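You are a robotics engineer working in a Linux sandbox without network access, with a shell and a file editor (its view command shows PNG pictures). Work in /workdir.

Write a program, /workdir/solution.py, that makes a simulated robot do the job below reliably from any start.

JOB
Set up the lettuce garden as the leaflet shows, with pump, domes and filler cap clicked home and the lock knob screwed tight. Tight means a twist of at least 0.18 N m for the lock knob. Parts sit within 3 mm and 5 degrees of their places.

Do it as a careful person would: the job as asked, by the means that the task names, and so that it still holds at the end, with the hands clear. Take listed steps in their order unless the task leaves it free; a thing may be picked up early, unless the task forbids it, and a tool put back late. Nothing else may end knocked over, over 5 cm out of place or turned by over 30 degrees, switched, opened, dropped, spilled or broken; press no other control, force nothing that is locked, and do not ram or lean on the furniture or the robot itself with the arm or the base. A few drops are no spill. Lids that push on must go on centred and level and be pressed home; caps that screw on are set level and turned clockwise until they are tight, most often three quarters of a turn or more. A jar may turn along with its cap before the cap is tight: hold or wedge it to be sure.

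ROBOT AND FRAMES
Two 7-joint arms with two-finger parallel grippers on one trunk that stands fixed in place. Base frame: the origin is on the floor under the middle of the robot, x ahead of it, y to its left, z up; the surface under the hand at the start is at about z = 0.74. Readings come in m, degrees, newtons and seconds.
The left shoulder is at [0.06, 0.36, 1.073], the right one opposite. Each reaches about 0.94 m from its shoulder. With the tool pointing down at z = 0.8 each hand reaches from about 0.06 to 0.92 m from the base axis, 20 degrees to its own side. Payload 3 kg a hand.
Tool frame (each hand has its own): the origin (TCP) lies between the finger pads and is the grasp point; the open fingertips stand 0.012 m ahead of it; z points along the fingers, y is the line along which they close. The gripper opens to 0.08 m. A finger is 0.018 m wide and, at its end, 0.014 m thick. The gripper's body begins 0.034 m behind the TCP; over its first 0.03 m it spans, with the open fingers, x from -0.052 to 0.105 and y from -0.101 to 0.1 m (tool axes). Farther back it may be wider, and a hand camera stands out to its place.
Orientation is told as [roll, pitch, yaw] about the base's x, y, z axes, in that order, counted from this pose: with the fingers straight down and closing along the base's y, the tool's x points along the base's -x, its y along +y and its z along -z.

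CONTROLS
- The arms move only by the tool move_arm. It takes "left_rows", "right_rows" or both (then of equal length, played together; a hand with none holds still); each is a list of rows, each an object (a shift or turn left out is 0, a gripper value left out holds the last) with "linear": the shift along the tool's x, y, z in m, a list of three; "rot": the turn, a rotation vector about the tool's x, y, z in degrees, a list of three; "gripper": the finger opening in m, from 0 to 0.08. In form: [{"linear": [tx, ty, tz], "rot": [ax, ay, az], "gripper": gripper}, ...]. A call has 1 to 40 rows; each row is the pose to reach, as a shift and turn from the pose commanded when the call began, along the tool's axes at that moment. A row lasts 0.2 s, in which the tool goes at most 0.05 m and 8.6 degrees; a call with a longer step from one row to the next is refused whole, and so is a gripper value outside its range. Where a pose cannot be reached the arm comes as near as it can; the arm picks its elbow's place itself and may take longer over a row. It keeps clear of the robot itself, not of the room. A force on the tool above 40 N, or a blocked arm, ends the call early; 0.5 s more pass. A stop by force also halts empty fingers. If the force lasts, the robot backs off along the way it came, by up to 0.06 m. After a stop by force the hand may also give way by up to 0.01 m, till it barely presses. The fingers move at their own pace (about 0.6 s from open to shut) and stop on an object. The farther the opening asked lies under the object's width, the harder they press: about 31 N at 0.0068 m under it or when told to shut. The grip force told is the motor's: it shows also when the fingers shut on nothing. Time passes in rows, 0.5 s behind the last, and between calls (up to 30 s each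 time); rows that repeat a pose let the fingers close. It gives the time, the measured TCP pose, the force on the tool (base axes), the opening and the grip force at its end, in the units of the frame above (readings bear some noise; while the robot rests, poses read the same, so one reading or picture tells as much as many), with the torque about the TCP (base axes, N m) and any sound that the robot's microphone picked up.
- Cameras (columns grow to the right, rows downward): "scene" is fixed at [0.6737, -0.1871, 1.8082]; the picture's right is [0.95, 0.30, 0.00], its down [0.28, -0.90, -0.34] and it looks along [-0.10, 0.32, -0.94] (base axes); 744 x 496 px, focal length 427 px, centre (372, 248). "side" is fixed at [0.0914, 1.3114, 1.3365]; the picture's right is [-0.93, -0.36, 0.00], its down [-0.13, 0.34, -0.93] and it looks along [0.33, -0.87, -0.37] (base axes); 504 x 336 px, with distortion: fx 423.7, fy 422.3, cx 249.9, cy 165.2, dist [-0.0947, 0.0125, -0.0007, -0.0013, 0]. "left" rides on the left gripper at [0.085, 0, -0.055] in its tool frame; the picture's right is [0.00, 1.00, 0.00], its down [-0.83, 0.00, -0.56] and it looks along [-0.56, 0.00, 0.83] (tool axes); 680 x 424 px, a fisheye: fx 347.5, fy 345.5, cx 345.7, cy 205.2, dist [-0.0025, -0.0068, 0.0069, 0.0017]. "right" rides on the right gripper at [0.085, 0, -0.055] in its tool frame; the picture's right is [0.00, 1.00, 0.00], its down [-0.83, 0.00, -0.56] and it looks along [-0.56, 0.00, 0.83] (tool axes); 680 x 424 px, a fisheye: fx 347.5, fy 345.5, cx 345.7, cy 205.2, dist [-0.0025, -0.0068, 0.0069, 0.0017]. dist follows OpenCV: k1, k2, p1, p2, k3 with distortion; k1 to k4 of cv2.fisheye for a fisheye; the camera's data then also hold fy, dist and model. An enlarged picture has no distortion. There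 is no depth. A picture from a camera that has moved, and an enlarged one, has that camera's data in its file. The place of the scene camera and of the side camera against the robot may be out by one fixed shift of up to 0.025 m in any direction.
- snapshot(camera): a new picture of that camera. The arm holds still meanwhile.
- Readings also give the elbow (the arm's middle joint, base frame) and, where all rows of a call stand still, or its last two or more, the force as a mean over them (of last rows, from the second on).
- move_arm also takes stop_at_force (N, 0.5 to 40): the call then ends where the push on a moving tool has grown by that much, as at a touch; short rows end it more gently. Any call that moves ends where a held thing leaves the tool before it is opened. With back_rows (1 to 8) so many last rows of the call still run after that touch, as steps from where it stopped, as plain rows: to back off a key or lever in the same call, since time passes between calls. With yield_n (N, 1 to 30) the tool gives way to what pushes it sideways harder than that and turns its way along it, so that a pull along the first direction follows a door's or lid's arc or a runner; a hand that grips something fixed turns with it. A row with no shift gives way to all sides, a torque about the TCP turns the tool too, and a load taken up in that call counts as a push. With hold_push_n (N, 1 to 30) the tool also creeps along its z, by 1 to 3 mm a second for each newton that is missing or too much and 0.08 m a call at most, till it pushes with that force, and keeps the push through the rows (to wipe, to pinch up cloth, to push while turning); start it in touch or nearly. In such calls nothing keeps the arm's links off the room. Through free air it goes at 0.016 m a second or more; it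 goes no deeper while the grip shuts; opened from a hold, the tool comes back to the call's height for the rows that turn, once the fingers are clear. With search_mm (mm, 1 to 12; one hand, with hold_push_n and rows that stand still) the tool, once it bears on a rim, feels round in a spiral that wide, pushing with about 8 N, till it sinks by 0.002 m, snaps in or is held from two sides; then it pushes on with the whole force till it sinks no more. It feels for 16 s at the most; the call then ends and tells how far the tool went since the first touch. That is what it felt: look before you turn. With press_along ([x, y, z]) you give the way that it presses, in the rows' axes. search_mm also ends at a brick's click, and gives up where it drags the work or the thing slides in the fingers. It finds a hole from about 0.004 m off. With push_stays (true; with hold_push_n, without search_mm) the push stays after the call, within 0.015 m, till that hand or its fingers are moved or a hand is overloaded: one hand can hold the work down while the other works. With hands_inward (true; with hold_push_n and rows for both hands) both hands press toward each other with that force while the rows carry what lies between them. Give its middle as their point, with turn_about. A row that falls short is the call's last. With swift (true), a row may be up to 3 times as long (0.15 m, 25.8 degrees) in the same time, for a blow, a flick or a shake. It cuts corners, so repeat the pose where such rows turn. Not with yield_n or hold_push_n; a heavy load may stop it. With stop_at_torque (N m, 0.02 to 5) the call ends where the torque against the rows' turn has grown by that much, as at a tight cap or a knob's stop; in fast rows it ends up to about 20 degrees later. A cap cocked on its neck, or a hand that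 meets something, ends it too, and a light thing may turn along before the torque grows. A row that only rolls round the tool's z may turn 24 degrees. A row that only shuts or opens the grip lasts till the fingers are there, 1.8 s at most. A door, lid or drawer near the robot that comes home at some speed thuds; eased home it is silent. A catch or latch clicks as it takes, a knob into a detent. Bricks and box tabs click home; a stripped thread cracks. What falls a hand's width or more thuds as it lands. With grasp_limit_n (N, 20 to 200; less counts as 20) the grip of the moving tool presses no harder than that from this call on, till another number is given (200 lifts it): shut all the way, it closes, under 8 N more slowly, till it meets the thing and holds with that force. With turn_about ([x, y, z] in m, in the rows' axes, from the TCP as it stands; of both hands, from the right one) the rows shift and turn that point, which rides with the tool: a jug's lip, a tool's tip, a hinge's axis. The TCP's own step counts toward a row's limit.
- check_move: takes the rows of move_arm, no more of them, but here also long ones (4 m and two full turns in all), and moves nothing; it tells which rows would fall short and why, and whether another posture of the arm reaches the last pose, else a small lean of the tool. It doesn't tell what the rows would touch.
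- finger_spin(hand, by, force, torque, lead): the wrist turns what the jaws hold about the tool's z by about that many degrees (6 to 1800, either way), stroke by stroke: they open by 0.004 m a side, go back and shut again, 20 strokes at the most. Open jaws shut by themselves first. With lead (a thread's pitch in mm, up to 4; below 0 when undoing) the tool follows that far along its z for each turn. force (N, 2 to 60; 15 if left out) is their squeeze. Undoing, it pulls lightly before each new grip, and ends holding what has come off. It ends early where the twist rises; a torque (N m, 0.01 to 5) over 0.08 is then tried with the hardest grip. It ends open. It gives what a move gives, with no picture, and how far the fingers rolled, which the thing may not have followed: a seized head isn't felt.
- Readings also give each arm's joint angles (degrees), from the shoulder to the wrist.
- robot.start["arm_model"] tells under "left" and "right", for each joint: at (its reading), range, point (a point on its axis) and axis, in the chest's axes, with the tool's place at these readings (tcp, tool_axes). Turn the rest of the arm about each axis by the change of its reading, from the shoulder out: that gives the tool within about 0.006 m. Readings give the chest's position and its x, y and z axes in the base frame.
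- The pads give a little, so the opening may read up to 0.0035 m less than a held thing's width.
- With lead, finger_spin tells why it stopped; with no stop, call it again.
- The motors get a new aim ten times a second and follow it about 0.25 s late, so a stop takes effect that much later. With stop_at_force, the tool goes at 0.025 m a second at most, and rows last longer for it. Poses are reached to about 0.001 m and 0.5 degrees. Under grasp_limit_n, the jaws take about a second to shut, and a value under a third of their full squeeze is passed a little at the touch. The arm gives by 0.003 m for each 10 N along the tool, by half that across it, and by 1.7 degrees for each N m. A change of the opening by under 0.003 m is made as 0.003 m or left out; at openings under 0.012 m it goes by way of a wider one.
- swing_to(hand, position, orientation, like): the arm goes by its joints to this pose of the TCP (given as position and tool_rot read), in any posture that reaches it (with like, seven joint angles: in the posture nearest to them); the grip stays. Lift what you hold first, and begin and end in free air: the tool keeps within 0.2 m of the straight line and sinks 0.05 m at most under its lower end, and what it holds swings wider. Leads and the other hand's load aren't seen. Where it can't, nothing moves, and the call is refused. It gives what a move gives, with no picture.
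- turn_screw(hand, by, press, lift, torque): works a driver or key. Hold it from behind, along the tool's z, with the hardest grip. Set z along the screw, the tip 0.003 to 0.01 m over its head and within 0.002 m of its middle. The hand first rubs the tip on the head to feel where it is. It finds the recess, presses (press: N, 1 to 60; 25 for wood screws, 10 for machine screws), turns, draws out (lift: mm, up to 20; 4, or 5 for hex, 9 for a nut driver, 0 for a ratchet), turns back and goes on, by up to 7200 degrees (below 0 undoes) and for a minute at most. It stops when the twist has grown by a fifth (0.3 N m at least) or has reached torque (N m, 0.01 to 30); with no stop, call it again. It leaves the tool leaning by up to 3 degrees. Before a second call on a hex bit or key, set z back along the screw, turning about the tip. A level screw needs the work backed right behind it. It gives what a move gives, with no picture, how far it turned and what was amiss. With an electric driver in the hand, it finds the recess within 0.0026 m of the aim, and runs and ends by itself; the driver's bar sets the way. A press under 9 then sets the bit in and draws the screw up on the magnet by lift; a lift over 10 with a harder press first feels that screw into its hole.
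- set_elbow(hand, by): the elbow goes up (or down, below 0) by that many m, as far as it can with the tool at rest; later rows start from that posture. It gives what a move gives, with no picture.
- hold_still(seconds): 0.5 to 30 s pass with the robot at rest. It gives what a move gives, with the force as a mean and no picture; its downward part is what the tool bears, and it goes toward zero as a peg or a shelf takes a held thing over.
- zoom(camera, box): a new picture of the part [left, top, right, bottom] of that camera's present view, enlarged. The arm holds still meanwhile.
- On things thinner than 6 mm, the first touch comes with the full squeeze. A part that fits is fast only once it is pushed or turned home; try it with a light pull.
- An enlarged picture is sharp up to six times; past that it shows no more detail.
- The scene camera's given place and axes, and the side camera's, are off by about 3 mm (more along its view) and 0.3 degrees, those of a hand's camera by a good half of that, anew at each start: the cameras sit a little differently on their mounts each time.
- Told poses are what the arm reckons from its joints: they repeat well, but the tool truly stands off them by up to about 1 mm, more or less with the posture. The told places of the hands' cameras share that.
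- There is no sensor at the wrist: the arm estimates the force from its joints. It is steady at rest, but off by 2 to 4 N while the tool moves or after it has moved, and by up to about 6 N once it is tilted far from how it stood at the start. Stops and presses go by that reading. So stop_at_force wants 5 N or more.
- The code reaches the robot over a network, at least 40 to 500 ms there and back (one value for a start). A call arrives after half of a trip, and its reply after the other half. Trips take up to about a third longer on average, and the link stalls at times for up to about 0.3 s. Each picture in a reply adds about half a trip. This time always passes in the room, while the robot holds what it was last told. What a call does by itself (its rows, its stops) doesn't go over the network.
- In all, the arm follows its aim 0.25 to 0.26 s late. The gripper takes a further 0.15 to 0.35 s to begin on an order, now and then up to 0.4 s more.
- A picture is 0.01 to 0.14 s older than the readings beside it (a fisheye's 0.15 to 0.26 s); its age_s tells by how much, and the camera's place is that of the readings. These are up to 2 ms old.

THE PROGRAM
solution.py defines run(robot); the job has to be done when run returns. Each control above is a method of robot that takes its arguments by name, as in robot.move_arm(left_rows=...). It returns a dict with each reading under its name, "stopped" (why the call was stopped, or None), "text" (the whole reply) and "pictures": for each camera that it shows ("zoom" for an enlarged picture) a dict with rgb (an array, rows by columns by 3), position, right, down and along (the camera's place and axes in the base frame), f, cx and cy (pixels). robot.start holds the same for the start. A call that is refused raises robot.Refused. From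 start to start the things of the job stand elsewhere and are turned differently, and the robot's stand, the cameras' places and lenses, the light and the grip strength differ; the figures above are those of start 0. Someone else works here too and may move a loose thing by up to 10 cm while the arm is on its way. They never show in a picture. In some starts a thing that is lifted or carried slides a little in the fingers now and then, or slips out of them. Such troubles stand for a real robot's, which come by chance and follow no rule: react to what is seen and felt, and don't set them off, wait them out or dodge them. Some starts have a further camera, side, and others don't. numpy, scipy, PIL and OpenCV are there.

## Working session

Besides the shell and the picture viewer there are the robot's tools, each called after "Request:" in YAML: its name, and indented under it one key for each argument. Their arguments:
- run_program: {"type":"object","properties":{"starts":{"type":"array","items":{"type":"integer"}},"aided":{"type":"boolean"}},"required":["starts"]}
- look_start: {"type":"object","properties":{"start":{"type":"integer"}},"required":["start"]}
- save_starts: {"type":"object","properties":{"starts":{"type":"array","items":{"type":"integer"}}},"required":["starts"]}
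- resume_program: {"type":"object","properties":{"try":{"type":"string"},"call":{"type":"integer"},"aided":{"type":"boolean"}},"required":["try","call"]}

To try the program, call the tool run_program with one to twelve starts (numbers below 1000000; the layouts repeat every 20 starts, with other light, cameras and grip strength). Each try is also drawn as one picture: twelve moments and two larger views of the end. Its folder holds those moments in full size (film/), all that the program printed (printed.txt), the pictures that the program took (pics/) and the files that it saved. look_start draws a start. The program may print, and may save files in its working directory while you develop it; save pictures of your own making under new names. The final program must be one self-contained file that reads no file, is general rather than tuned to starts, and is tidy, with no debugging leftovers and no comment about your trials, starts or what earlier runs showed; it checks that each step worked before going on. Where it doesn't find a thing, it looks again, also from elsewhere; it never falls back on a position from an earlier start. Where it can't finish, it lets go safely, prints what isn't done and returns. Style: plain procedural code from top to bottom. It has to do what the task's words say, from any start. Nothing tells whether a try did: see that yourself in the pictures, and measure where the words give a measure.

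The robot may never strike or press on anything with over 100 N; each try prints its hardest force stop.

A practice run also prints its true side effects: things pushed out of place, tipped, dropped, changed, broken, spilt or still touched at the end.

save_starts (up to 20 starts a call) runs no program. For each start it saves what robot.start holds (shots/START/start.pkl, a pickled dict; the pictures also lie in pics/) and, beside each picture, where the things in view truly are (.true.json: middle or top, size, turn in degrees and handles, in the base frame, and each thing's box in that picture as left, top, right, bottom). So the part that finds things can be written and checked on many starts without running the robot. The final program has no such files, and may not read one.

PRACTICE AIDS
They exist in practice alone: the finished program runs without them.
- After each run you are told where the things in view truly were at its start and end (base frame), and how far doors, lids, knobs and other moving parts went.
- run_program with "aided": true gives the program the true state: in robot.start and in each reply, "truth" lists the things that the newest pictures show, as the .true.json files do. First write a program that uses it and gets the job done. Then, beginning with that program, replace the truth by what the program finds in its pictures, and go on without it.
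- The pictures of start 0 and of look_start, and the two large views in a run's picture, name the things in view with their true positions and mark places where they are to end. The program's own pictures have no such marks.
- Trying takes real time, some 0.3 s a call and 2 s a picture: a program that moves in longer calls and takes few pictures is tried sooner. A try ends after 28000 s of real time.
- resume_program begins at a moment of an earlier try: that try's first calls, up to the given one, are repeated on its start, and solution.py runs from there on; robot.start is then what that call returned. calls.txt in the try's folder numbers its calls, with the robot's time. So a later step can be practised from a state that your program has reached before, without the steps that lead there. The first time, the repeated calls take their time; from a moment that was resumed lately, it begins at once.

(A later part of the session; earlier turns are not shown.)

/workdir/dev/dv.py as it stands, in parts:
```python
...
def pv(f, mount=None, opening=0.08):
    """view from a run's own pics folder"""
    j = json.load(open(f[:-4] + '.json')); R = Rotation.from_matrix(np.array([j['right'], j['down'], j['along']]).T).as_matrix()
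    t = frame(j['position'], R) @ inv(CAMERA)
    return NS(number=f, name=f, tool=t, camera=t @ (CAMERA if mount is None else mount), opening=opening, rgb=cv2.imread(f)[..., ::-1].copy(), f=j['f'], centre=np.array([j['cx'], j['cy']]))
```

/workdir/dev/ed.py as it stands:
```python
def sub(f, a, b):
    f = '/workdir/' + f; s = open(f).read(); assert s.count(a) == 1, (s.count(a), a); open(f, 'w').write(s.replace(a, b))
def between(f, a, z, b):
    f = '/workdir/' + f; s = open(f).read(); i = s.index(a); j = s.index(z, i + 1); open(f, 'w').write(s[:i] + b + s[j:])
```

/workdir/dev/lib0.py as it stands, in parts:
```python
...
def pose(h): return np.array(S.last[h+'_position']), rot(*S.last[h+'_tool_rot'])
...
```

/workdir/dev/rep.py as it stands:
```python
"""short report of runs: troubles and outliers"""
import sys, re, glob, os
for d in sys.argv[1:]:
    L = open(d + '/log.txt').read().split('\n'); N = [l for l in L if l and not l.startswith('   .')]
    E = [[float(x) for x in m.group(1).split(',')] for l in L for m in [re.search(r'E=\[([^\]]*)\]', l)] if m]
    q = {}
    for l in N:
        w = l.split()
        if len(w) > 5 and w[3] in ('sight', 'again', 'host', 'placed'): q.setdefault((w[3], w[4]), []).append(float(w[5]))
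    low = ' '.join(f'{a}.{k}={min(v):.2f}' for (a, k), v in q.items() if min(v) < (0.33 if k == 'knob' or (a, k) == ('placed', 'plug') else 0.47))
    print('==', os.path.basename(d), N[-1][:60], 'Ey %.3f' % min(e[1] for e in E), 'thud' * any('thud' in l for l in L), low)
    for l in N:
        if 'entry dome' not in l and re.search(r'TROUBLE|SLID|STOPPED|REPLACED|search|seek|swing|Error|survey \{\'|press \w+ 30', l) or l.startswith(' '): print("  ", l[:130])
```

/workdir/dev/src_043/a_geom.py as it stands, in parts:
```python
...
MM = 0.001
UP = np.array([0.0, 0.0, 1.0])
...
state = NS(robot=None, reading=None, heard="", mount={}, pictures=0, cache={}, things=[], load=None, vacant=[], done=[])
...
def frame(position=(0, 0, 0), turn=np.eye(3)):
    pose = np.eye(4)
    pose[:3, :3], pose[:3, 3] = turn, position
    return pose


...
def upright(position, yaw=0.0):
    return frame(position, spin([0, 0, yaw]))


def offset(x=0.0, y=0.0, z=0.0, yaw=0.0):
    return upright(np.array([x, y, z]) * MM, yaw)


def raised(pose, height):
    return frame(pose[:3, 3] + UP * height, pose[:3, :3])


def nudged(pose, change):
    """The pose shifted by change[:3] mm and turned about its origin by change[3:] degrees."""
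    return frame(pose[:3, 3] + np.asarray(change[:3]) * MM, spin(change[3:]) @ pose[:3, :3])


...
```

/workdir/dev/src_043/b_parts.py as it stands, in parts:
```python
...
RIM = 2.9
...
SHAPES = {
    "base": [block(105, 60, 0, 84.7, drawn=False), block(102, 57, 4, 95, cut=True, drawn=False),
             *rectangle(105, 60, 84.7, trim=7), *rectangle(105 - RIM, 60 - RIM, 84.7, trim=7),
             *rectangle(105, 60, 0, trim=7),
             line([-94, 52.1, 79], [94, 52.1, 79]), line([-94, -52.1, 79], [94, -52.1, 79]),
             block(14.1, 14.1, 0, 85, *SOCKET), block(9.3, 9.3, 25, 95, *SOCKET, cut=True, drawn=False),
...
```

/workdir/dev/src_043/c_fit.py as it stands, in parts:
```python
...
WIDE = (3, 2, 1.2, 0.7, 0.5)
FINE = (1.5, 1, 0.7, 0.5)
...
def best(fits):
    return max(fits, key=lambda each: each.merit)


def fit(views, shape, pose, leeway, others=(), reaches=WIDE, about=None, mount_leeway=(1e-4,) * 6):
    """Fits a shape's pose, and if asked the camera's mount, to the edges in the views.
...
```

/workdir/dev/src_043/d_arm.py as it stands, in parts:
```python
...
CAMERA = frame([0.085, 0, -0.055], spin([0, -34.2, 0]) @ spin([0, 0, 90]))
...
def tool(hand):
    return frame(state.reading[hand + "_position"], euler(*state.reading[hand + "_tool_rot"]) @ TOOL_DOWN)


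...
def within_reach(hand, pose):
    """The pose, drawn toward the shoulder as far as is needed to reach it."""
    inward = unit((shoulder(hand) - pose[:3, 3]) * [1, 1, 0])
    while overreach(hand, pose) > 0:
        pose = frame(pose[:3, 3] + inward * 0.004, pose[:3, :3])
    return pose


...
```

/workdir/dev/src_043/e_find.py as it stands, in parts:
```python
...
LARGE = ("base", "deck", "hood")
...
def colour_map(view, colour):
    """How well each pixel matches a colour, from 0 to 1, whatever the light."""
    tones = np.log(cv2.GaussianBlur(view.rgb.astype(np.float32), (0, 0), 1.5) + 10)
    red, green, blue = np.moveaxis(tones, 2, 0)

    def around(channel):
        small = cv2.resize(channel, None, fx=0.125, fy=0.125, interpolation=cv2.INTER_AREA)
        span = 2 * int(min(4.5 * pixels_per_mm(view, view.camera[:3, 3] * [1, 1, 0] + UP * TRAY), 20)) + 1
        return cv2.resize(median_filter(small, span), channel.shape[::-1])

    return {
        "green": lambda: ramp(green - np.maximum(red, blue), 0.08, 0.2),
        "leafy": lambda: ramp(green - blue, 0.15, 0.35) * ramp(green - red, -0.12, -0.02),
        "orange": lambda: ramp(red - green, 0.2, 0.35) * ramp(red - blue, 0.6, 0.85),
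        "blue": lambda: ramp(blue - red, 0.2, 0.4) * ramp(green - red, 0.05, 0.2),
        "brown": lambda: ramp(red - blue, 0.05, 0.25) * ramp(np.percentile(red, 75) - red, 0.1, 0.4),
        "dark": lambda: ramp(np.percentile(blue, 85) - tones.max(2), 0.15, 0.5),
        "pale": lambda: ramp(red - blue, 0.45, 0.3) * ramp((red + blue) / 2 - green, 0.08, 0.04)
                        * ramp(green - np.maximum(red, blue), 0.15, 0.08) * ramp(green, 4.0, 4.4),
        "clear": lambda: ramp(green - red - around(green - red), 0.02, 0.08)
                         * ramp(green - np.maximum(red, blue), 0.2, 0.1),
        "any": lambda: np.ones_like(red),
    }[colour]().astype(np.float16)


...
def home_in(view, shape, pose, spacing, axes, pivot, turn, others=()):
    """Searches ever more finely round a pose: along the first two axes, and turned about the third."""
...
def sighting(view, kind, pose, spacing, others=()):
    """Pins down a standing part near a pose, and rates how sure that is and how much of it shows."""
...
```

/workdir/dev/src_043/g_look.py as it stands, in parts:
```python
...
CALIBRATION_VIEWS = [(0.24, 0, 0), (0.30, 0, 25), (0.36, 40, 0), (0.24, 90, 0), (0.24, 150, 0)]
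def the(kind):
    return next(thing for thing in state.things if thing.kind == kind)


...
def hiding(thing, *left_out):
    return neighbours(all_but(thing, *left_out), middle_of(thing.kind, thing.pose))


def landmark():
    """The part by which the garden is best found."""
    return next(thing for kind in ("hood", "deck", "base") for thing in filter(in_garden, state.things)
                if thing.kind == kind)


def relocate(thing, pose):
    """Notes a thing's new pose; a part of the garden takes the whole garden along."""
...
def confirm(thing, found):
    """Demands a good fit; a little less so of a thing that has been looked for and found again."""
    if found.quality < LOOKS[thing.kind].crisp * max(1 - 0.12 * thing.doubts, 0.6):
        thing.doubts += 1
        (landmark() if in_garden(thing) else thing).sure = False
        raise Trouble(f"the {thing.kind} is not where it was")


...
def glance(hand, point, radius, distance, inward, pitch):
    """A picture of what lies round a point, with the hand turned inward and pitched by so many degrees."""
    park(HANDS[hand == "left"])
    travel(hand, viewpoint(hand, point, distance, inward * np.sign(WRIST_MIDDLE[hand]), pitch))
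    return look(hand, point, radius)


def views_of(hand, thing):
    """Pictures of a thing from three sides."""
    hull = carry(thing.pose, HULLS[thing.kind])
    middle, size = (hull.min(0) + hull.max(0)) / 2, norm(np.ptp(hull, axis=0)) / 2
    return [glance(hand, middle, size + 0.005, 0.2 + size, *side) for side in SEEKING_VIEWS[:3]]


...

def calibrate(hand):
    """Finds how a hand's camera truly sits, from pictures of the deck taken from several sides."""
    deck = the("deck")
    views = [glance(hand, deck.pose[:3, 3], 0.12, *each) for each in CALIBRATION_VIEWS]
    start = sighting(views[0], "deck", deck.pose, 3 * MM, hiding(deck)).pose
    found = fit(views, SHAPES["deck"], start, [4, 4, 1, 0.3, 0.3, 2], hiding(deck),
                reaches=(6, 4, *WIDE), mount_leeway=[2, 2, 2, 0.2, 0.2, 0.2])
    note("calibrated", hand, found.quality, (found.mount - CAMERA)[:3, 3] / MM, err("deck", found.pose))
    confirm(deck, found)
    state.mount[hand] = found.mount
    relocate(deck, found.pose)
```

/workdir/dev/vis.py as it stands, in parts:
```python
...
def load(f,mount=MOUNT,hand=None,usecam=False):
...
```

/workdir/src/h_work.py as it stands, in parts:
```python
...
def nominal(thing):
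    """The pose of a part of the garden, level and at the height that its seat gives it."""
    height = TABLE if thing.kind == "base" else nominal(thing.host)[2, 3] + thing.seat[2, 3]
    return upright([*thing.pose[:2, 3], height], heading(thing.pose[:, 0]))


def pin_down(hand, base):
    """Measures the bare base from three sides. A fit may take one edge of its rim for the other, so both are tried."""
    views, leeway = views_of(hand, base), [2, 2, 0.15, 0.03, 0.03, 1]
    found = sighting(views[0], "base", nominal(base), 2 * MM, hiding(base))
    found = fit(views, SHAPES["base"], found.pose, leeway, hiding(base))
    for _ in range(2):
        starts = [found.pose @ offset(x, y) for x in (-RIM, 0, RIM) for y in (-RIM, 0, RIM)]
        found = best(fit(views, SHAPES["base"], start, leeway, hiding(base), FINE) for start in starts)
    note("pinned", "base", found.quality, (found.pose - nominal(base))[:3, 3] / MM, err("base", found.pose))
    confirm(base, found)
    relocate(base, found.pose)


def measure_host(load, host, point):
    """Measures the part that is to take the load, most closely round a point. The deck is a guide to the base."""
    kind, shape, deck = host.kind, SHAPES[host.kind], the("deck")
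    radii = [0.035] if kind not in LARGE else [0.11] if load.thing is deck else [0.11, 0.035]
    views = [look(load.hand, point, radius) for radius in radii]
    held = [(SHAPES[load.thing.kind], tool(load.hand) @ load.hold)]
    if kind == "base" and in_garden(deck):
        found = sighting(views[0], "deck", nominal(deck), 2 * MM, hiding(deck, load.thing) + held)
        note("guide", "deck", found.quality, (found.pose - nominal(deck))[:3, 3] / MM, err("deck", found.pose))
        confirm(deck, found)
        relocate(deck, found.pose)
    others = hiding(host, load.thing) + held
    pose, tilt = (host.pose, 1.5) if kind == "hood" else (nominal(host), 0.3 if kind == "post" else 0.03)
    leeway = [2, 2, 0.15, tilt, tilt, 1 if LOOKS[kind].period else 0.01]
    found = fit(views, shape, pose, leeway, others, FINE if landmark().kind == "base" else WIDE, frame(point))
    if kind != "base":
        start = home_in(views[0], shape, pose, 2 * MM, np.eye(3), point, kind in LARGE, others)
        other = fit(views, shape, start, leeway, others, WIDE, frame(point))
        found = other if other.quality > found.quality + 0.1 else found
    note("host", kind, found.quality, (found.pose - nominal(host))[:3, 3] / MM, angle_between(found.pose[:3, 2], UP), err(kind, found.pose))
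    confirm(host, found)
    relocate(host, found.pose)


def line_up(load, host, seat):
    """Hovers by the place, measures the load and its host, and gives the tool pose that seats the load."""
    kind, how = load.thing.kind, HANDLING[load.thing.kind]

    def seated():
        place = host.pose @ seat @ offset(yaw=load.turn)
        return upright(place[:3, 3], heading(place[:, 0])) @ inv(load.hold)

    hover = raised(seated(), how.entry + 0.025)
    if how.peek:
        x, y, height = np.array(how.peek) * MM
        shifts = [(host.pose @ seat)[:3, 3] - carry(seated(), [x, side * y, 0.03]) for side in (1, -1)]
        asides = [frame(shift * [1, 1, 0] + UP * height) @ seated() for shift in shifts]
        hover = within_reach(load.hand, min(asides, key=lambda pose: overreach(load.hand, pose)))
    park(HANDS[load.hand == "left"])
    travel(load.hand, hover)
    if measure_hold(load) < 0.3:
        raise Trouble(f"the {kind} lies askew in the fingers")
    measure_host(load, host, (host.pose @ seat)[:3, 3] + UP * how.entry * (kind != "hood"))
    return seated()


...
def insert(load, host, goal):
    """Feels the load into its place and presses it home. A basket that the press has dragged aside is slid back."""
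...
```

View /tmp/m.png

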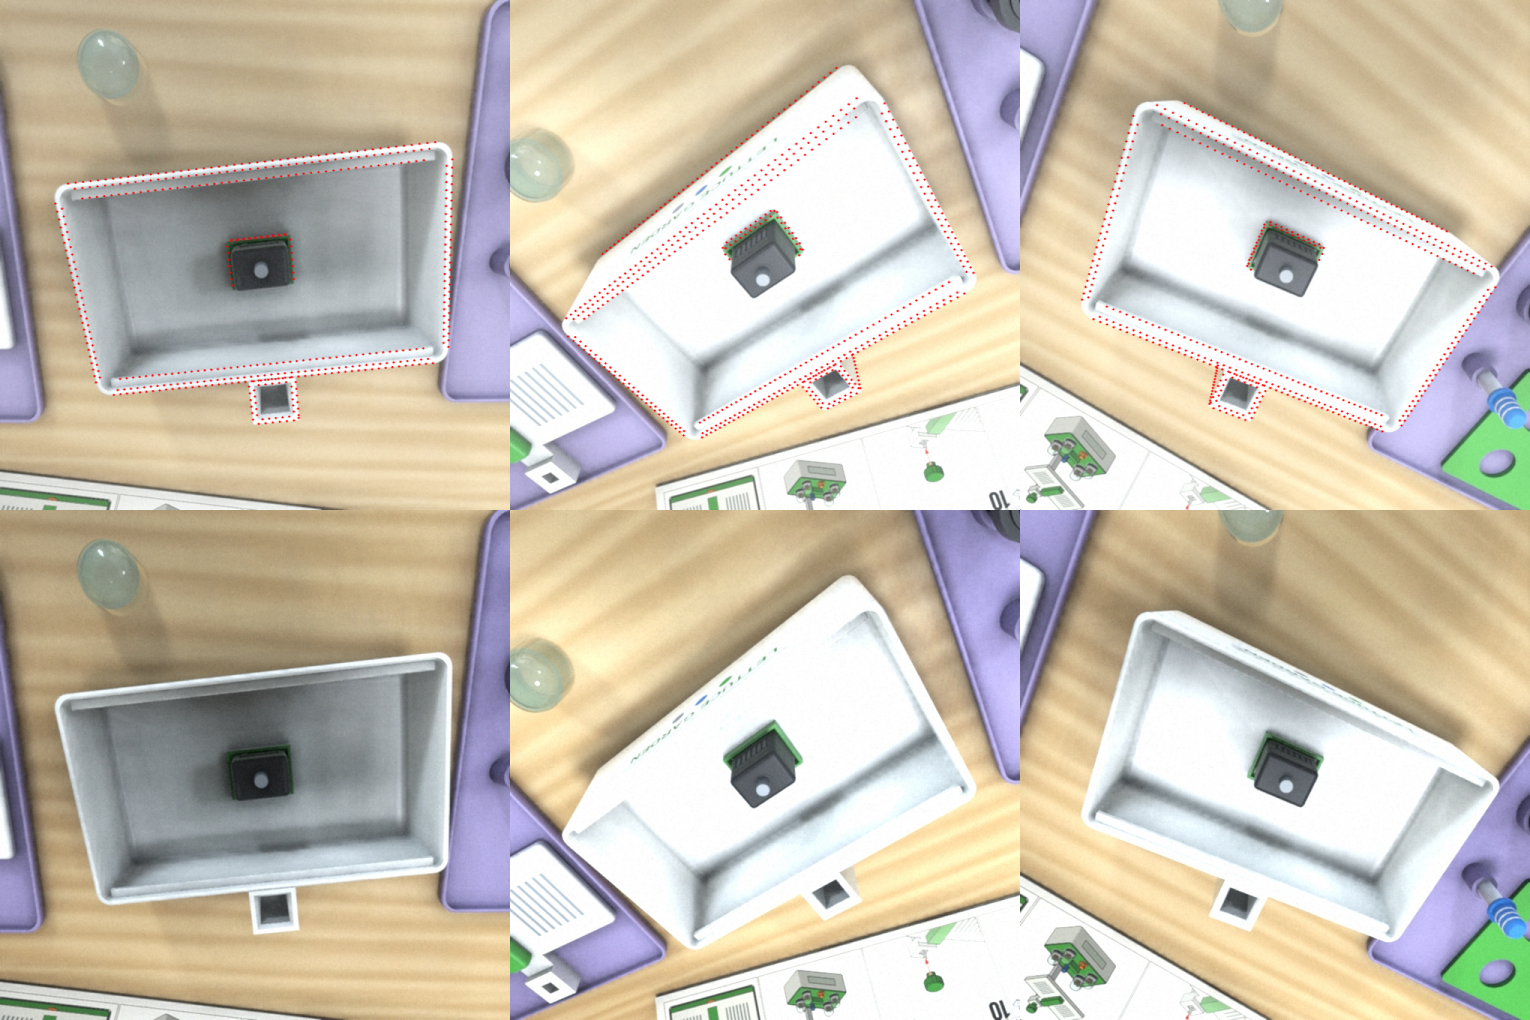

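```bash
cd /workdir && python - <<'E'
import sys; sys.path.insert(0,'dev')
from ed import *
s=open('src/g_look.py').read(); i=s.index('def calibrate(hand):')
open('src/g_look.py','w').write(s[:i]+'''def fit_mount(views, deck, depth):
    """Fits the deck and the camera's mount, from a first guess that lies depth mm along the tool from the told one.

    Each view alone shows the deck shifted by the camera's sideways offset, which turns with the hand.
    """
    for view in views:
        view.camera = view.tool @ offset(z=depth) @ CAMERA
    alone = [sighting(view, "deck", deck.pose, 3 * MM, hiding(deck)).pose for view in views]
    terms = np.vstack([np.c_[np.eye(2), -view.tool[:2, :2]] for view in views])
    x, y, *aside = np.linalg.lstsq(terms, np.ravel([(pose - deck.pose)[:2, 3] for pose in alone]), rcond=None)[0]
    for view in views:
        view.camera = view.tool @ frame([*aside, depth * MM]) @ CAMERA
    start = frame(deck.pose[:3, 3] + [x, y, 0], alone[0][:3, :3])
    return fit(views, SHAPES["deck"], start, [4, 4, 1, 0.3, 0.3, 2], hiding(deck), mount_leeway=[2] * 3 + [0.2] * 3)


def calibrate(hand):
    """Finds how a hand's camera truly sits, from pictures of the deck taken from several sides."""
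    deck = the("deck")
    views = [glance(hand, deck.pose[:3, 3], 0.12, *each) for each in CALIBRATION_VIEWS]
    found = best(fit_mount(views, deck, depth) for depth in np.linspace(-5, 5, 5))
    note("calibrated", hand, found.quality, (found.mount - CAMERA)[:3, 3] / MM, err("deck", found.pose))
    confirm(deck, found)
    state.mount[hand] = found.mount
    relocate(deck, found.pose)
''')
sub('src/a_geom.py','''def nudged(pose, change):''','''def around(pose, step):
    """The pose and its eight neighbours, step mm away."""
    return [pose @ offset(x, y) for x in (-step, 0, step) for y in (-step, 0, step)]


def nudged(pose, change):''')
sub('src/e_find.py','''    def around(channel):''','''    def backdrop(channel):''')
sub('src/e_find.py','''around(green - red)''','''backdrop(green - red)''')
between('src/h_work.py','def pin_down(hand, base):','def measure_host','''def pin_down(hand, base):
    """Measures the bare base from three sides, one of which may be dazzled.

    A fit may take one edge of the rim for the other, so both are tried.
    """
    views, leeway = views_of(hand, base), [2, 2, 0.15, 0.03, 0.03, 1]
    found = sighting(views[0], "base", nominal(base), 2 * MM, hiding(base))
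    found = fit(views, SHAPES["base"], found.pose, leeway, hiding(base))
    for _ in range(2):
        found = best(fit(views, SHAPES["base"], start, leeway, hiding(base), FINE) for start in around(found.pose, RIM))
    note("pinned", "base", found.quality, found.merit, (found.pose - nominal(base))[:3, 3] / MM, err("base", found.pose))
    confirm(base, NS(quality=min(found.merit, 2 * found.quality)))
    relocate(base, found.pose)


''')
between('src/h_work.py','''    found = fit(views, shape, pose, leeway, others, FINE if landmark()''','''    note("host", kind''','''
    def bettered(found, starts, reaches):
        other = best(fit(views, shape, start, leeway, others, reaches, frame(point)) for start in starts)
        return other if other.quality > found.quality + 0.1 else found

    found = fit(views, shape, pose, leeway, others, FINE if landmark().kind == "base" else WIDE, frame(point))
    if kind != "base":
        found = bettered(found, [home_in(views[0], shape, pose, 2 * MM, np.eye(3), point, kind in LARGE, others)], WIDE)
    if kind != "base" and found.quality < 0.65:
        note("weak", kind, found.quality, (found.pose - nominal(host))[:3, 3] / MM)
        found = bettered(found, around(pose, 4), WIDE)
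        found = bettered(found, around(found.pose, 1.2), FINE)
''')
sub('src/h_work.py','''    hover = raised(seated(), how.entry + 0.025)
''','''    hover = within_reach(load.hand, raised(seated(), how.entry + 0.025 + 0.01 * min(host.doubts, 3)))
''')
sub('src/h_work.py','''    """Hovers by the place, measures the load and its host, and gives the tool pose that seats the load."""
''','''    """Hovers by the place, measures the load and its host, and gives the tool pose that seats the load.

    A host that was hard to make out is looked at from higher up.
    """
''')
E
dev/final.sh /tmp/f.py; sed -n '/^def measure_host/,/^def press/p' src/h_work.py
cat > /tmp/a.py <<'E'
exec(open('/workdir/dev/dv.py').read())
note=lambda *a: None
err=lambda *a: ''
D='runs/043_start125/pics/'
for ns in ([63,67,72,77,80],[99,103,108,112,116]):
    V=[pv(D+'%03d_zoom.png'%n) for n in ns]
    deck=NS(kind='deck',pose=upright([0.5635,0.365,0.749],-90),host=None); state.things=[deck]
    t=time.time(); F=[fit_mount(V,deck,d) for d in np.linspace(-5,5,5)]
    print([round(float(f.quality),2) for f in F],(best(F).mount-CAMERA)[:3,3]/MM,time.time()-t)
D='runs/043_start128/pics/'
M=frame(np.array([-2.74,.72,-.72])*MM)@CAMERA
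V=[pv(D+'%03d_zoom.png'%n) for n in (185,189,193,198,201)]
base=NS(kind='base',pose=upright([0.603,0.05,0.74],86),host=None,seat=None,doubts=0)
deck=NS(kind='deck',pose=upright([0.603,0.05,0.825],86),host=base,seat=offset(z=85),doubts=0); state.things=[base,deck]
f=best(fit_mount(V,deck,d) for d in np.linspace(-5,5,5)); print(f.quality,(f.mount-CAMERA)[:3,3]/MM); M=f.mount; P=f.pose
for n in (532,552,573,616,657):
  v=pv(D+'%03d_zoom.png'%n,M,0.0353); look=lambda *a: v; tool=lambda h: v.tool; o=[]
  for dx,dy in ((0,0),(-2,0),(-3,-1),(-4,0),(-5,-2),(4,3)):
    deck.pose=P.copy(); b=frame([dx*MM,dy*MM,0])@P@offset(-62,-27,-40)
    B=NS(kind='basket',pose=b,host=deck,seat=offset(-62,-27,-40),doubts=0); plug=NS(kind='plug',pose=b@offset(z=4),host=B); dome=NS(kind='dome',pose=np.eye(4),host=None)
    state.things=[base,deck,B,plug,dome]; load=NS(hand='right',thing=dome,hold=inv(v.tool)@frame(v.tool[:3,3]-UP*.024))
    try: measure_host(load,B,b[:3,3]+UP*.055); o.append((B.pose[:2,3]/MM).round(1).tolist())
    except Trouble as e: o.append('trouble')
  print(n,o)
E
python /tmp/a.py
```

```text
1493 /tmp/f.py
def measure_host(load, host, point):
    """Measures the part that is to take the load, most closely round a point. The deck is a guide to the base."""
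    kind, shape, deck = host.kind, SHAPES[host.kind], the("deck")
    radii = [0.035] if kind not in LARGE else [0.11] if load.thing is deck else [0.11, 0.035]
    views = [look(load.hand, point, radius) for radius in radii]
    held = [(SHAPES[load.thing.kind], tool(load.hand) @ load.hold)]
    if kind == "base" and in_garden(deck):
        found = sighting(views[0], "deck", nominal(deck), 2 * MM, hiding(deck, load.thing) + held)
        note("guide", "deck", found.quality, (found.pose - nominal(deck))[:3, 3] / MM, err("deck", found.pose))
        confirm(deck, found)
        relocate(deck, found.pose)
    others = hiding(host, load.thing) + held
    pose, tilt = (host.pose, 1.5) if kind == "hood" else (nominal(host), 0.3 if kind == "post" else 0.03)
    leeway = [2, 2, 0.15, tilt, tilt, 1 if LOOKS[kind].period else 0.01]

    def bettered(found, starts, reaches):
        other = best(fit(views, shape, start, leeway, others, reaches, frame(point)) for start in starts)
        return other if other.quality > found.quality + 0.1 else found

    found = fit(views, shape, pose, leeway, others, FINE if landmark().kind == "base" else WIDE, frame(point))
    if kind != "base":
        found = bettered(found, [home_in(views[0], shape, pose, 2 * MM, np.eye(3), point, kind in LARGE, others)], WIDE)
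    if kind != "base" and found.quality < 0.65:
        note("weak", kind, found.quality, (found.pose - nominal(host))[:3, 3] / MM)
        found = bettered(found, around(pose, 4), WIDE)
        found = bettered(found, around(found.pose, 1.2), FINE)
    note("host", kind, found.quality, (found.pose - nominal(host))[:3, 3] / MM, angle_between(found.pose[:3, 2], UP), err(kind, found.pose))
    confirm(host, found)
    relocate(host, found.pose)


def line_up(load, host, seat):
    """Hovers by the place, measures the load and its host, and gives the tool pose that seats the load.

    A host that was hard to make out is looked at from higher up.
    """
    kind, how = load.thing.kind, HANDLING[load.thing.kind]

    def seated():
        place = host.pose @ seat @ offset(yaw=load.turn)
        return upright(place[:3, 3], heading(place[:, 0])) @ inv(load.hold)

    hover = within_reach(load.hand, raised(seated(), how.entry + 0.025 + 0.01 * min(host.doubts, 3)))
    if how.peek:
        x, y, height = np.array(how.peek) * MM
        shifts = [(host.pose @ seat)[:3, 3] - carry(seated(), [x, side * y, 0.03]) for side in (1, -1)]
        asides = [frame(shift * [1, 1, 0] + UP * height) @ seated() for shift in shifts]
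        hover = within_reach(load.hand, min(asides, key=lambda pose: overreach(load.hand, pose)))
    park(HANDS[load.hand == "left"])
    travel(load.hand, hover)
    if measure_hold(load) < 0.3:
        raise Trouble(f"the {kind} lies askew in the fingers")
    measure_host(load, host, (host.pose @ seat)[:3, 3] + UP * how.entry * (kind != "hood"))
    return seated()


def press(hand, force, shift=(0, 0, 0), **options):
[0.83, 0.83, 0.83, 0.83, 0.83] [ 3.54  0.24 -3.94] 3.8519794940948486
[0.83, 0.83, 0.83, 0.83, 0.83] [ 3.68 -0.39 -4.06] 3.8472039699554443
0.80018747 [-1.68  0.89 -1.72]
532 [[627.1, -12.8], [627.1, -12.8], [627.1, -12.8], [627.1, -12.8], [627.1, -12.8], [627.1, -12.8]]
552 [[627.3, -12.8], [627.3, -12.8], [627.3, -12.8], [627.3, -12.8], [627.3, -12.8], [627.3, -12.8]]
573 [[627.3, -12.8], [627.3, -12.8], [627.3, -12.8], [627.3, -12.8], [627.3, -12.8], [627.4, -12.8]]
616 [[627.3, -12.9], [627.3, -12.9], [627.3, -12.9], [627.3, -12.9], 'trouble', [627.3, -12.9]]
657 [[627.5, -12.9], [627.5, -12.9], [627.4, -12.9], [627.5, -12.9], 'trouble', [627.5, -12.9]]
```

```bash
cd /workdir && python - <<'E'
import sys; sys.path.insert(0,'dev')
from ed import *
sub('src/h_work.py','bettered(found, around(pose, 4), WIDE)','bettered(found, around(pose, 3) + around(pose, 6), WIDE)')
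s=open('dev/rep.py').read()
s=s.replace("('sight', 'again', 'host', 'placed')","('sight', 'again', 'host', 'placed', 'calibrated', 'pinned', 'guide')").replace("TROUBLE|SLID","TROUBLE|weak|SLID").replace("else 0.47))","else 0.68 if a == 'calibrated' else 0.47))")
open('dev/rep.py','w').write(s)
E
python /tmp/a.py | tail -3; dev/mk.sh dev/m_run.py
```

```text
573 [[627.3, -12.8], [627.3, -12.8], [627.3, -12.8], [627.3, -12.8], [627.3, -12.8], [627.4, -12.8]]
616 [[627.3, -12.9], [627.3, -12.9], [627.3, -12.9], [627.3, -12.9], [627.3, -12.9], [627.3, -12.9]]
657 [[627.5, -12.9], [627.5, -12.9], [627.4, -12.9], [627.5, -12.9], [627.4, -12.9], [627.5, -12.9]]
1567 solution.py
```

Request:
run_program:
  starts: [125,128,130,131,132,133]

```text
start 125: the program ran to its end; ended at 1180 s after 663 calls; force stops 0; side effects: none; picture: runs/044_start125/film.png
truly, at the start (base frame, m): garden base middle [0.541, 0.055, 0.782], turned -90.0 degrees; grow deck middle [0.562, 0.365, 0.757], turned -90.0 degrees; water gauge middle [0.525, 0.225, 0.785], turned -90.0 degrees; grow basket middle [0.462, 0.437, 0.771], turned -90.0 degrees; seed plug middle [0.403, 0.437, 0.774], turned -90.0 degrees; grow basket middle [0.462, 0.369, 0.771], turned -90.0 degrees; seed plug middle [0.403, 0.369, 0.774], turned -90.0 degrees; grow basket middle [0.462, 0.301, 0.771], turned -90.0 degrees; seed plug middle [0.403, 0.301, 0.774], turned -90.0 degrees; grow basket middle [0.462, 0.233, 0.771], turned -90.0 degrees; seed plug middle [0.403, 0.233, 0.774], turned -90.0 degrees; lamp post middle [0.597, -0.379, 0.859], turned -90.0 degrees; lamp hood middle [0.55, -0.237, 0.757], turned -90.0 degrees; water pump middle [0.59, 0.225, 0.768], turned -90.0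 degrees; grow dome middle [0.411, -0.036, 0.758], turned -13.0 degrees; grow dome middle [0.414, -0.225, 0.762], turned -90.0 degrees
truly, at the end (base frame, m): garden base middle [0.543, 0.053, 0.782], turned -91.0 degrees; grow deck middle [0.53, 0.053, 0.832], turned -91.0 degrees; water gauge middle [0.565, 0.052, 0.811], turned -91.0 degrees; grow basket middle [0.557, 0.114, 0.812], turned -91.0 degrees; seed plug middle [0.558, 0.114, 0.819], turned -90.0 degrees; grow basket middle [0.503, 0.114, 0.812], turned -138.0 degrees; seed plug middle [0.503, 0.114, 0.819], turned -63.0 degrees; grow basket middle [0.501, -0.009, 0.812], turned -137.0 degrees; seed plug middle [0.502, -0.009, 0.819], turned -92.0 degrees; grow basket middle [0.555, -0.009, 0.812], turned -63.0 degrees; seed plug middle [0.554, -0.009, 0.819], turned -94.0 degrees; lamp post middle [0.602, 0.052, 0.881], turned -91.0 degrees; lamp hood middle [0.55, 0.054, 0.978], turned -91.0 degrees; water pump middle [0.529, 0.053, 0.77], turned -90.0 degrees; grow dome middle [0.555, -0.009, 0.855], turned -45.0 degrees; grow dome middle [0.501, -0.009, 0.855], turned -92.0 degrees
The lettuce garden is set up.

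start 128: the program ran to its end; ended at 1141 s after 662 calls; force stops 0; side effects: none; picture: runs/044_start128/film.png
truly, at the start (base frame, m): garden base middle [0.589, 0.05, 0.782], turned 86.0 degrees; grow deck middle [0.671, 0.353, 0.757], turned -90.0 degrees; water gauge middle [0.634, 0.213, 0.785], turned -90.0 degrees; grow basket middle [0.57, 0.424, 0.771], turned -90.0 degrees; seed plug middle [0.511, 0.424, 0.774], turned -90.0 degrees; grow basket middle [0.571, 0.356, 0.771], turned -90.0 degrees; seed plug middle [0.512, 0.356, 0.774], turned -90.0 degrees; grow basket middle [0.571, 0.288, 0.771], turned -90.0 degrees; seed plug middle [0.512, 0.288, 0.774], turned -90.0 degrees; grow basket middle [0.571, 0.22, 0.771], turned -90.0 degrees; seed plug middle [0.512, 0.22, 0.774], turned -90.0 degrees; lamp post middle [0.741, -0.365, 0.859], turned -82.0 degrees; lamp hood middle [0.674, -0.231, 0.757], turned -82.0 degrees; water pump middle [0.699, 0.213, 0.768], turned -90.0 degrees; grow dome middle [0.528, -0.174, 0.762], turned -82.0 degrees; grow dome middle [0.538, -0.24, 0.762], turned -82.0 degrees
truly, at the end (base frame, m): garden base middle [0.589, 0.05, 0.782], turned 86.0 degrees; grow deck middle [0.603, 0.05, 0.832], turned 86.0 degrees; water gauge middle [0.568, 0.052, 0.811], turned -94.0 degrees; grow basket middle [0.572, -0.011, 0.812], turned -94.0 degrees; seed plug middle [0.572, -0.011, 0.819], turned -94.0 degrees; grow basket middle [0.627, -0.014, 0.812], turned -48.0 degrees; seed plug middle [0.627, -0.014, 0.819], turned -64.0 degrees; grow basket middle [0.635, 0.109, 0.812], turned -49.0 degrees; seed plug middle [0.636, 0.109, 0.819], turned -66.0 degrees; grow basket middle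 [0.581, 0.113, 0.812], turned -53.0 degrees; seed plug middle [0.58, 0.113, 0.819], turned -81.0 degrees; lamp post middle [0.53, 0.054, 0.881], turned -94.0 degrees; lamp hood middle [0.582, 0.051, 0.978], turned 86.0 degrees; water pump middle [0.603, 0.049, 0.77], turned -93.0 degrees; grow dome middle [0.581, 0.113, 0.855], turned -106.0 degrees; grow dome middle [0.635, 0.109, 0.855], turned -40.0 degrees
The lettuce garden is set up.

start 130: the program ran to its end; ended at 1329 s after 661 calls; force stops 0; side effects: none; picture: runs/044_start130/film.png
truly, at the start (base frame, m): garden base middle [0.662, -0.021, 0.782], turned -95.0 degrees; grow deck middle [0.708, 0.307, 0.757], turned -88.0 degrees; water gauge middle [0.677, 0.165, 0.785], turned -88.0 degrees; grow basket middle [0.605, 0.375, 0.771], turned -88.0 degrees; seed plug middle [0.546, 0.372, 0.774], turned -88.0 degrees; grow basket middle [0.608, 0.307, 0.771], turned -88.0 degrees; seed plug middle [0.549, 0.304, 0.774], turned -88.0 degrees; grow basket middle [0.611, 0.239, 0.771], turned -88.0 degrees; seed plug middle [0.552, 0.236, 0.774], turned -88.0 degrees; grow basket middle [0.613, 0.171, 0.771], turned -88.0 degrees; seed plug middle [0.554, 0.168, 0.774], turned -88.0 degrees; lamp post middle [0.745, -0.417, 0.859], turned -92.0 degrees; lamp hood middle [0.702, -0.274, 0.757], turned -92.0 degrees; water pump middle [0.742, 0.168, 0.768], turned -88.0 degrees; grow dome middle [0.539, -0.092, 0.758], turned -154.0 degrees; grow dome middle [0.566, -0.258, 0.762], turned -92.0 degrees
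truly, at the end (base frame, m): garden base middle [0.664, -0.022, 0.782], turned -95.0 degrees; grow deck middle [0.65, -0.021, 0.832], turned -95.0 degrees; water gauge middle [0.687, -0.025, 0.811], turned -79.0 degrees; grow basket middle [0.629, 0.043, 0.812], turned -48.0 degrees; seed plug middle [0.629, 0.043, 0.819], turned -64.0 degrees; grow basket middle [0.683, 0.037, 0.812], turned -139.0 degrees; seed plug middle [0.684, 0.036, 0.819], turned -64.0 degrees; grow basket middle [0.617, -0.081, 0.812], turned -50.0 degrees; seed plug middle [0.618, -0.081, 0.819], turned -64.0 degrees; grow basket middle [0.672, -0.085, 0.812], turned -48.0 degrees; seed plug middle [0.671, -0.085, 0.819], turned -95.0 degrees; lamp post middle [0.722, -0.028, 0.881], turned -95.0 degrees; lamp hood middle [0.67, -0.023, 0.978], turned -96.0 degrees; water pump middle [0.65, -0.021, 0.77], turned -95.0 degrees; grow dome middle [0.672, -0.085, 0.855], turned 170.0 degrees; grow dome middle [0.617, -0.081, 0.855], turned -97.0 degrees
The lettuce garden is set up.

start 131: the program ran to its end; ended at 1219 s after 661 calls; force stops 0; side effects: none; picture: runs/044_start131/film.png
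truly, at the start (base frame, m): garden base middle [0.513, 0.084, 0.782], turned -83.0 degrees; grow deck middle [0.565, 0.404, 0.757], turned -87.0 degrees; water gauge middle [0.535, 0.262, 0.785], turned -87.0 degrees; grow basket middle [0.461, 0.47, 0.771], turned -87.0 degrees; seed plug middle [0.402, 0.468, 0.774], turned -87.0 degrees; grow basket middle [0.465, 0.403, 0.771], turned -87.0 degrees; seed plug middle [0.406, 0.4, 0.774], turned -87.0 degrees; grow basket middle [0.468, 0.335, 0.771], turned -87.0 degrees; seed plug middle [0.409, 0.332, 0.774], turned -87.0 degrees; grow basket middle [0.471, 0.267, 0.771], turned -87.0 degrees; seed plug middle [0.412, 0.264, 0.774], turned -87.0 degrees; lamp post middle [0.587, -0.311, 0.859], turned -91.0 degrees; lamp hood middle [0.543, -0.168, 0.757], turned -91.0 degrees; water pump middle [0.6, 0.265, 0.768], turned -87.0 degrees; grow dome middle [0.359, 0.032, 0.758], turned 107.0 degrees; grow dome middle [0.407, -0.154, 0.762], turned -91.0 degrees
truly, at the end (base frame, m): garden base middle [0.514, 0.083, 0.782], turned -83.0 degrees; grow deck middle [0.501, 0.081, 0.832], turned -83.0 degrees; water gauge middle [0.537, 0.086, 0.811], turned -96.0 degrees; grow basket middle [0.481, 0.017, 0.812], turned -81.0 degrees; seed plug middle [0.536, 0.022, 0.819], turned -81.0 degrees; grow basket middle [0.521, 0.145, 0.812], turned -126.0 degrees; seed plug middle [0.481, 0.017, 0.819], turned -67.0 degrees; grow basket middle [0.468, 0.14, 0.812], turned -126.0 degrees; seed plug middle [0.468, 0.14, 0.819], turned -111.0 degrees; grow basket middle [0.536, 0.022, 0.812], turned -36.0 degrees; seed plug middle [0.522, 0.145, 0.819], turned -81.0 degrees; lamp post middle [0.573, 0.089,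 0.881], turned -83.0 degrees; lamp hood middle [0.521, 0.083, 0.978], turned -84.0 degrees; water pump middle [0.501, 0.081, 0.77], turned -83.0 degrees; grow dome middle [0.468, 0.14, 0.855], turned 113.0 degrees; grow dome middle [0.536, 0.022, 0.855], turned -85.0 degrees
The lettuce garden is set up.

start 132: the program ran to its end; ended at 1217 s after 684 calls; force stops 0; side effects: none; picture: runs/044_start132/film.png
truly, at the start (base frame, m): garden base middle [0.695, 0.098, 0.782], turned -80.0 degrees; grow deck middle [0.712, 0.415, 0.757], turned -90.0 degrees; water gauge middle [0.675, 0.275, 0.785], turned -90.0 degrees; grow basket middle [0.612, 0.487, 0.771], turned -90.0 degrees; seed plug middle [0.553, 0.487, 0.774], turned -90.0 degrees; grow basket middle [0.612, 0.419, 0.771], turned -90.0 degrees; seed plug middle [0.553, 0.419, 0.774], turned -90.0 degrees; grow basket middle [0.612, 0.351, 0.771], turned -90.0 degrees; seed plug middle [0.553, 0.351, 0.774], turned -90.0 degrees; grow basket middle [0.612, 0.283, 0.771], turned -90.0 degrees; seed plug middle [0.553, 0.283, 0.774], turned -90.0 degrees; lamp post middle [0.751, -0.29, 0.859], turned -88.0 degrees; lamp hood middle [0.699, -0.149, 0.757], turned -88.0 degrees; water pump middle [0.74, 0.275, 0.768], turned -90.0 degrees; grow dome middle [0.5, -0.075, 0.758], turned 160.0 degrees; grow dome middle [0.563, -0.142, 0.762], turned -88.0 degrees
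truly, at the end (base frame, m): garden base middle [0.697, 0.097, 0.782], turned -79.0 degrees; grow deck middle [0.684, 0.095, 0.832], turned -80.0 degrees; water gauge middle [0.72, 0.101, 0.811], turned -95.0 degrees; grow basket middle [0.76, -0.026, 0.779], turned -67.0 degrees; seed plug middle [0.76, -0.023, 0.785], turned -77.0 degrees; grow basket middle [0.668, 0.028, 0.812], turned -126.0 degrees; seed plug middle [0.668, 0.027, 0.819], turned -65.0 degrees; grow basket middle [0.646, 0.15, 0.812], turned -123.0 degrees; seed plug middle [0.646, 0.151, 0.819], turned -65.0 degrees; grow basket middle [0.699, 0.161, 0.812], turned -50.0 degrees; seed plug middle [0.7, 0.161, 0.819], turned -95.0 degrees; lamp post middle [0.755, 0.108, 0.881], turned -80.0 degrees; lamp hood middle [0.703, 0.099, 0.978], turned -80.0 degrees; water pump middle [0.683, 0.095, 0.77], turned -79.0 degrees; grow dome middle [0.646, 0.15, 0.855], turned 156.0 degrees; grow dome middle [0.699, 0.161, 0.855], turned -47.0 degrees
The lettuce garden is set up.

start 133: the program ran to its end; ended at 602 s after 376 calls; force stops 0; side effects: none; picture: runs/044_start133/film.png
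truly, at the start (base frame, m): garden base middle [0.57, 0.023, 0.782], turned 3.0 degrees; grow deck middle [0.613, 0.307, 0.757], turned -91.0 degrees; water gauge middle [0.575, 0.168, 0.785], turned -91.0 degrees; grow basket middle [0.514, 0.38, 0.771], turned -91.0 degrees; seed plug middle [0.455, 0.381, 0.774], turned -91.0 degrees; grow basket middle [0.513, 0.312, 0.771], turned -91.0 degrees; seed plug middle [0.454, 0.313, 0.774], turned -91.0 degrees; grow basket middle [0.513, 0.244, 0.771], turned -91.0 degrees; seed plug middle [0.454, 0.245, 0.774], turned -91.0 degrees; grow basket middle [0.512, 0.176, 0.771], turned -91.0 degrees; seed plug middle [0.453, 0.177, 0.774], turned -91.0 degrees; lamp post middle [0.663, -0.425, 0.859], turned -93.0 degrees; lamp hood middle [0.625, -0.281, 0.757], turned -93.0 degrees; water pump middle [0.64, 0.167, 0.768], turned -91.0 degrees; grow dome middle [0.604, -0.114, 0.758], turned -65.0 degrees; grow dome middle [0.49, -0.261, 0.762], turned -93.0 degrees
truly, at the end (base frame, m): garden base middle [0.569, 0.023, 0.782], turned 3.0 degrees; grow deck middle [0.613, 0.307, 0.757], turned -91.0 degrees; water gauge middle [0.575, 0.167, 0.785], turned -92.0 degrees; grow basket middle [0.514, 0.38, 0.771], turned -91.0 degrees; seed plug middle [0.455, 0.381, 0.774], turned -91.0 degrees; grow basket middle [0.513, 0.312, 0.771], turned -91.0 degrees; seed plug middle [0.454, 0.313, 0.774], turned -91.0 degrees; grow basket middle [0.513, 0.244, 0.771], turned -91.0 degrees; seed plug middle [0.454, 0.245, 0.774], turned -91.0 degrees; grow basket middle [0.512, 0.176, 0.771], turned -91.0 degrees; seed plug middle [0.453, 0.177, 0.774], turned -91.0 degrees; lamp post middle [0.663, -0.425, 0.859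], turned -93.0 degrees; lamp hood middle [0.625, -0.281, 0.757], turned -93.0 degrees; water pump middle [0.6, 0.169, 0.768], turned -89.0 degrees; grow dome middle [0.604, -0.114, 0.758], turned -65.0 degrees; grow dome middle [0.49, -0.261, 0.762], turned -93.0 degrees
At the pump: the pump is not where it was.
At the pump: the pump did not click home.
At the pump: the pump is not where it was.
At the pump: the pump did not click home.
At the pump: the pump did not click home.
At the pump: the pump did not click home.
At the pump: the pump did not click home.
Stopped: the pump could not be set in its place. Not done: pump, deck, cap, gauge, basket, plug, dome, post, hood, knob.
```

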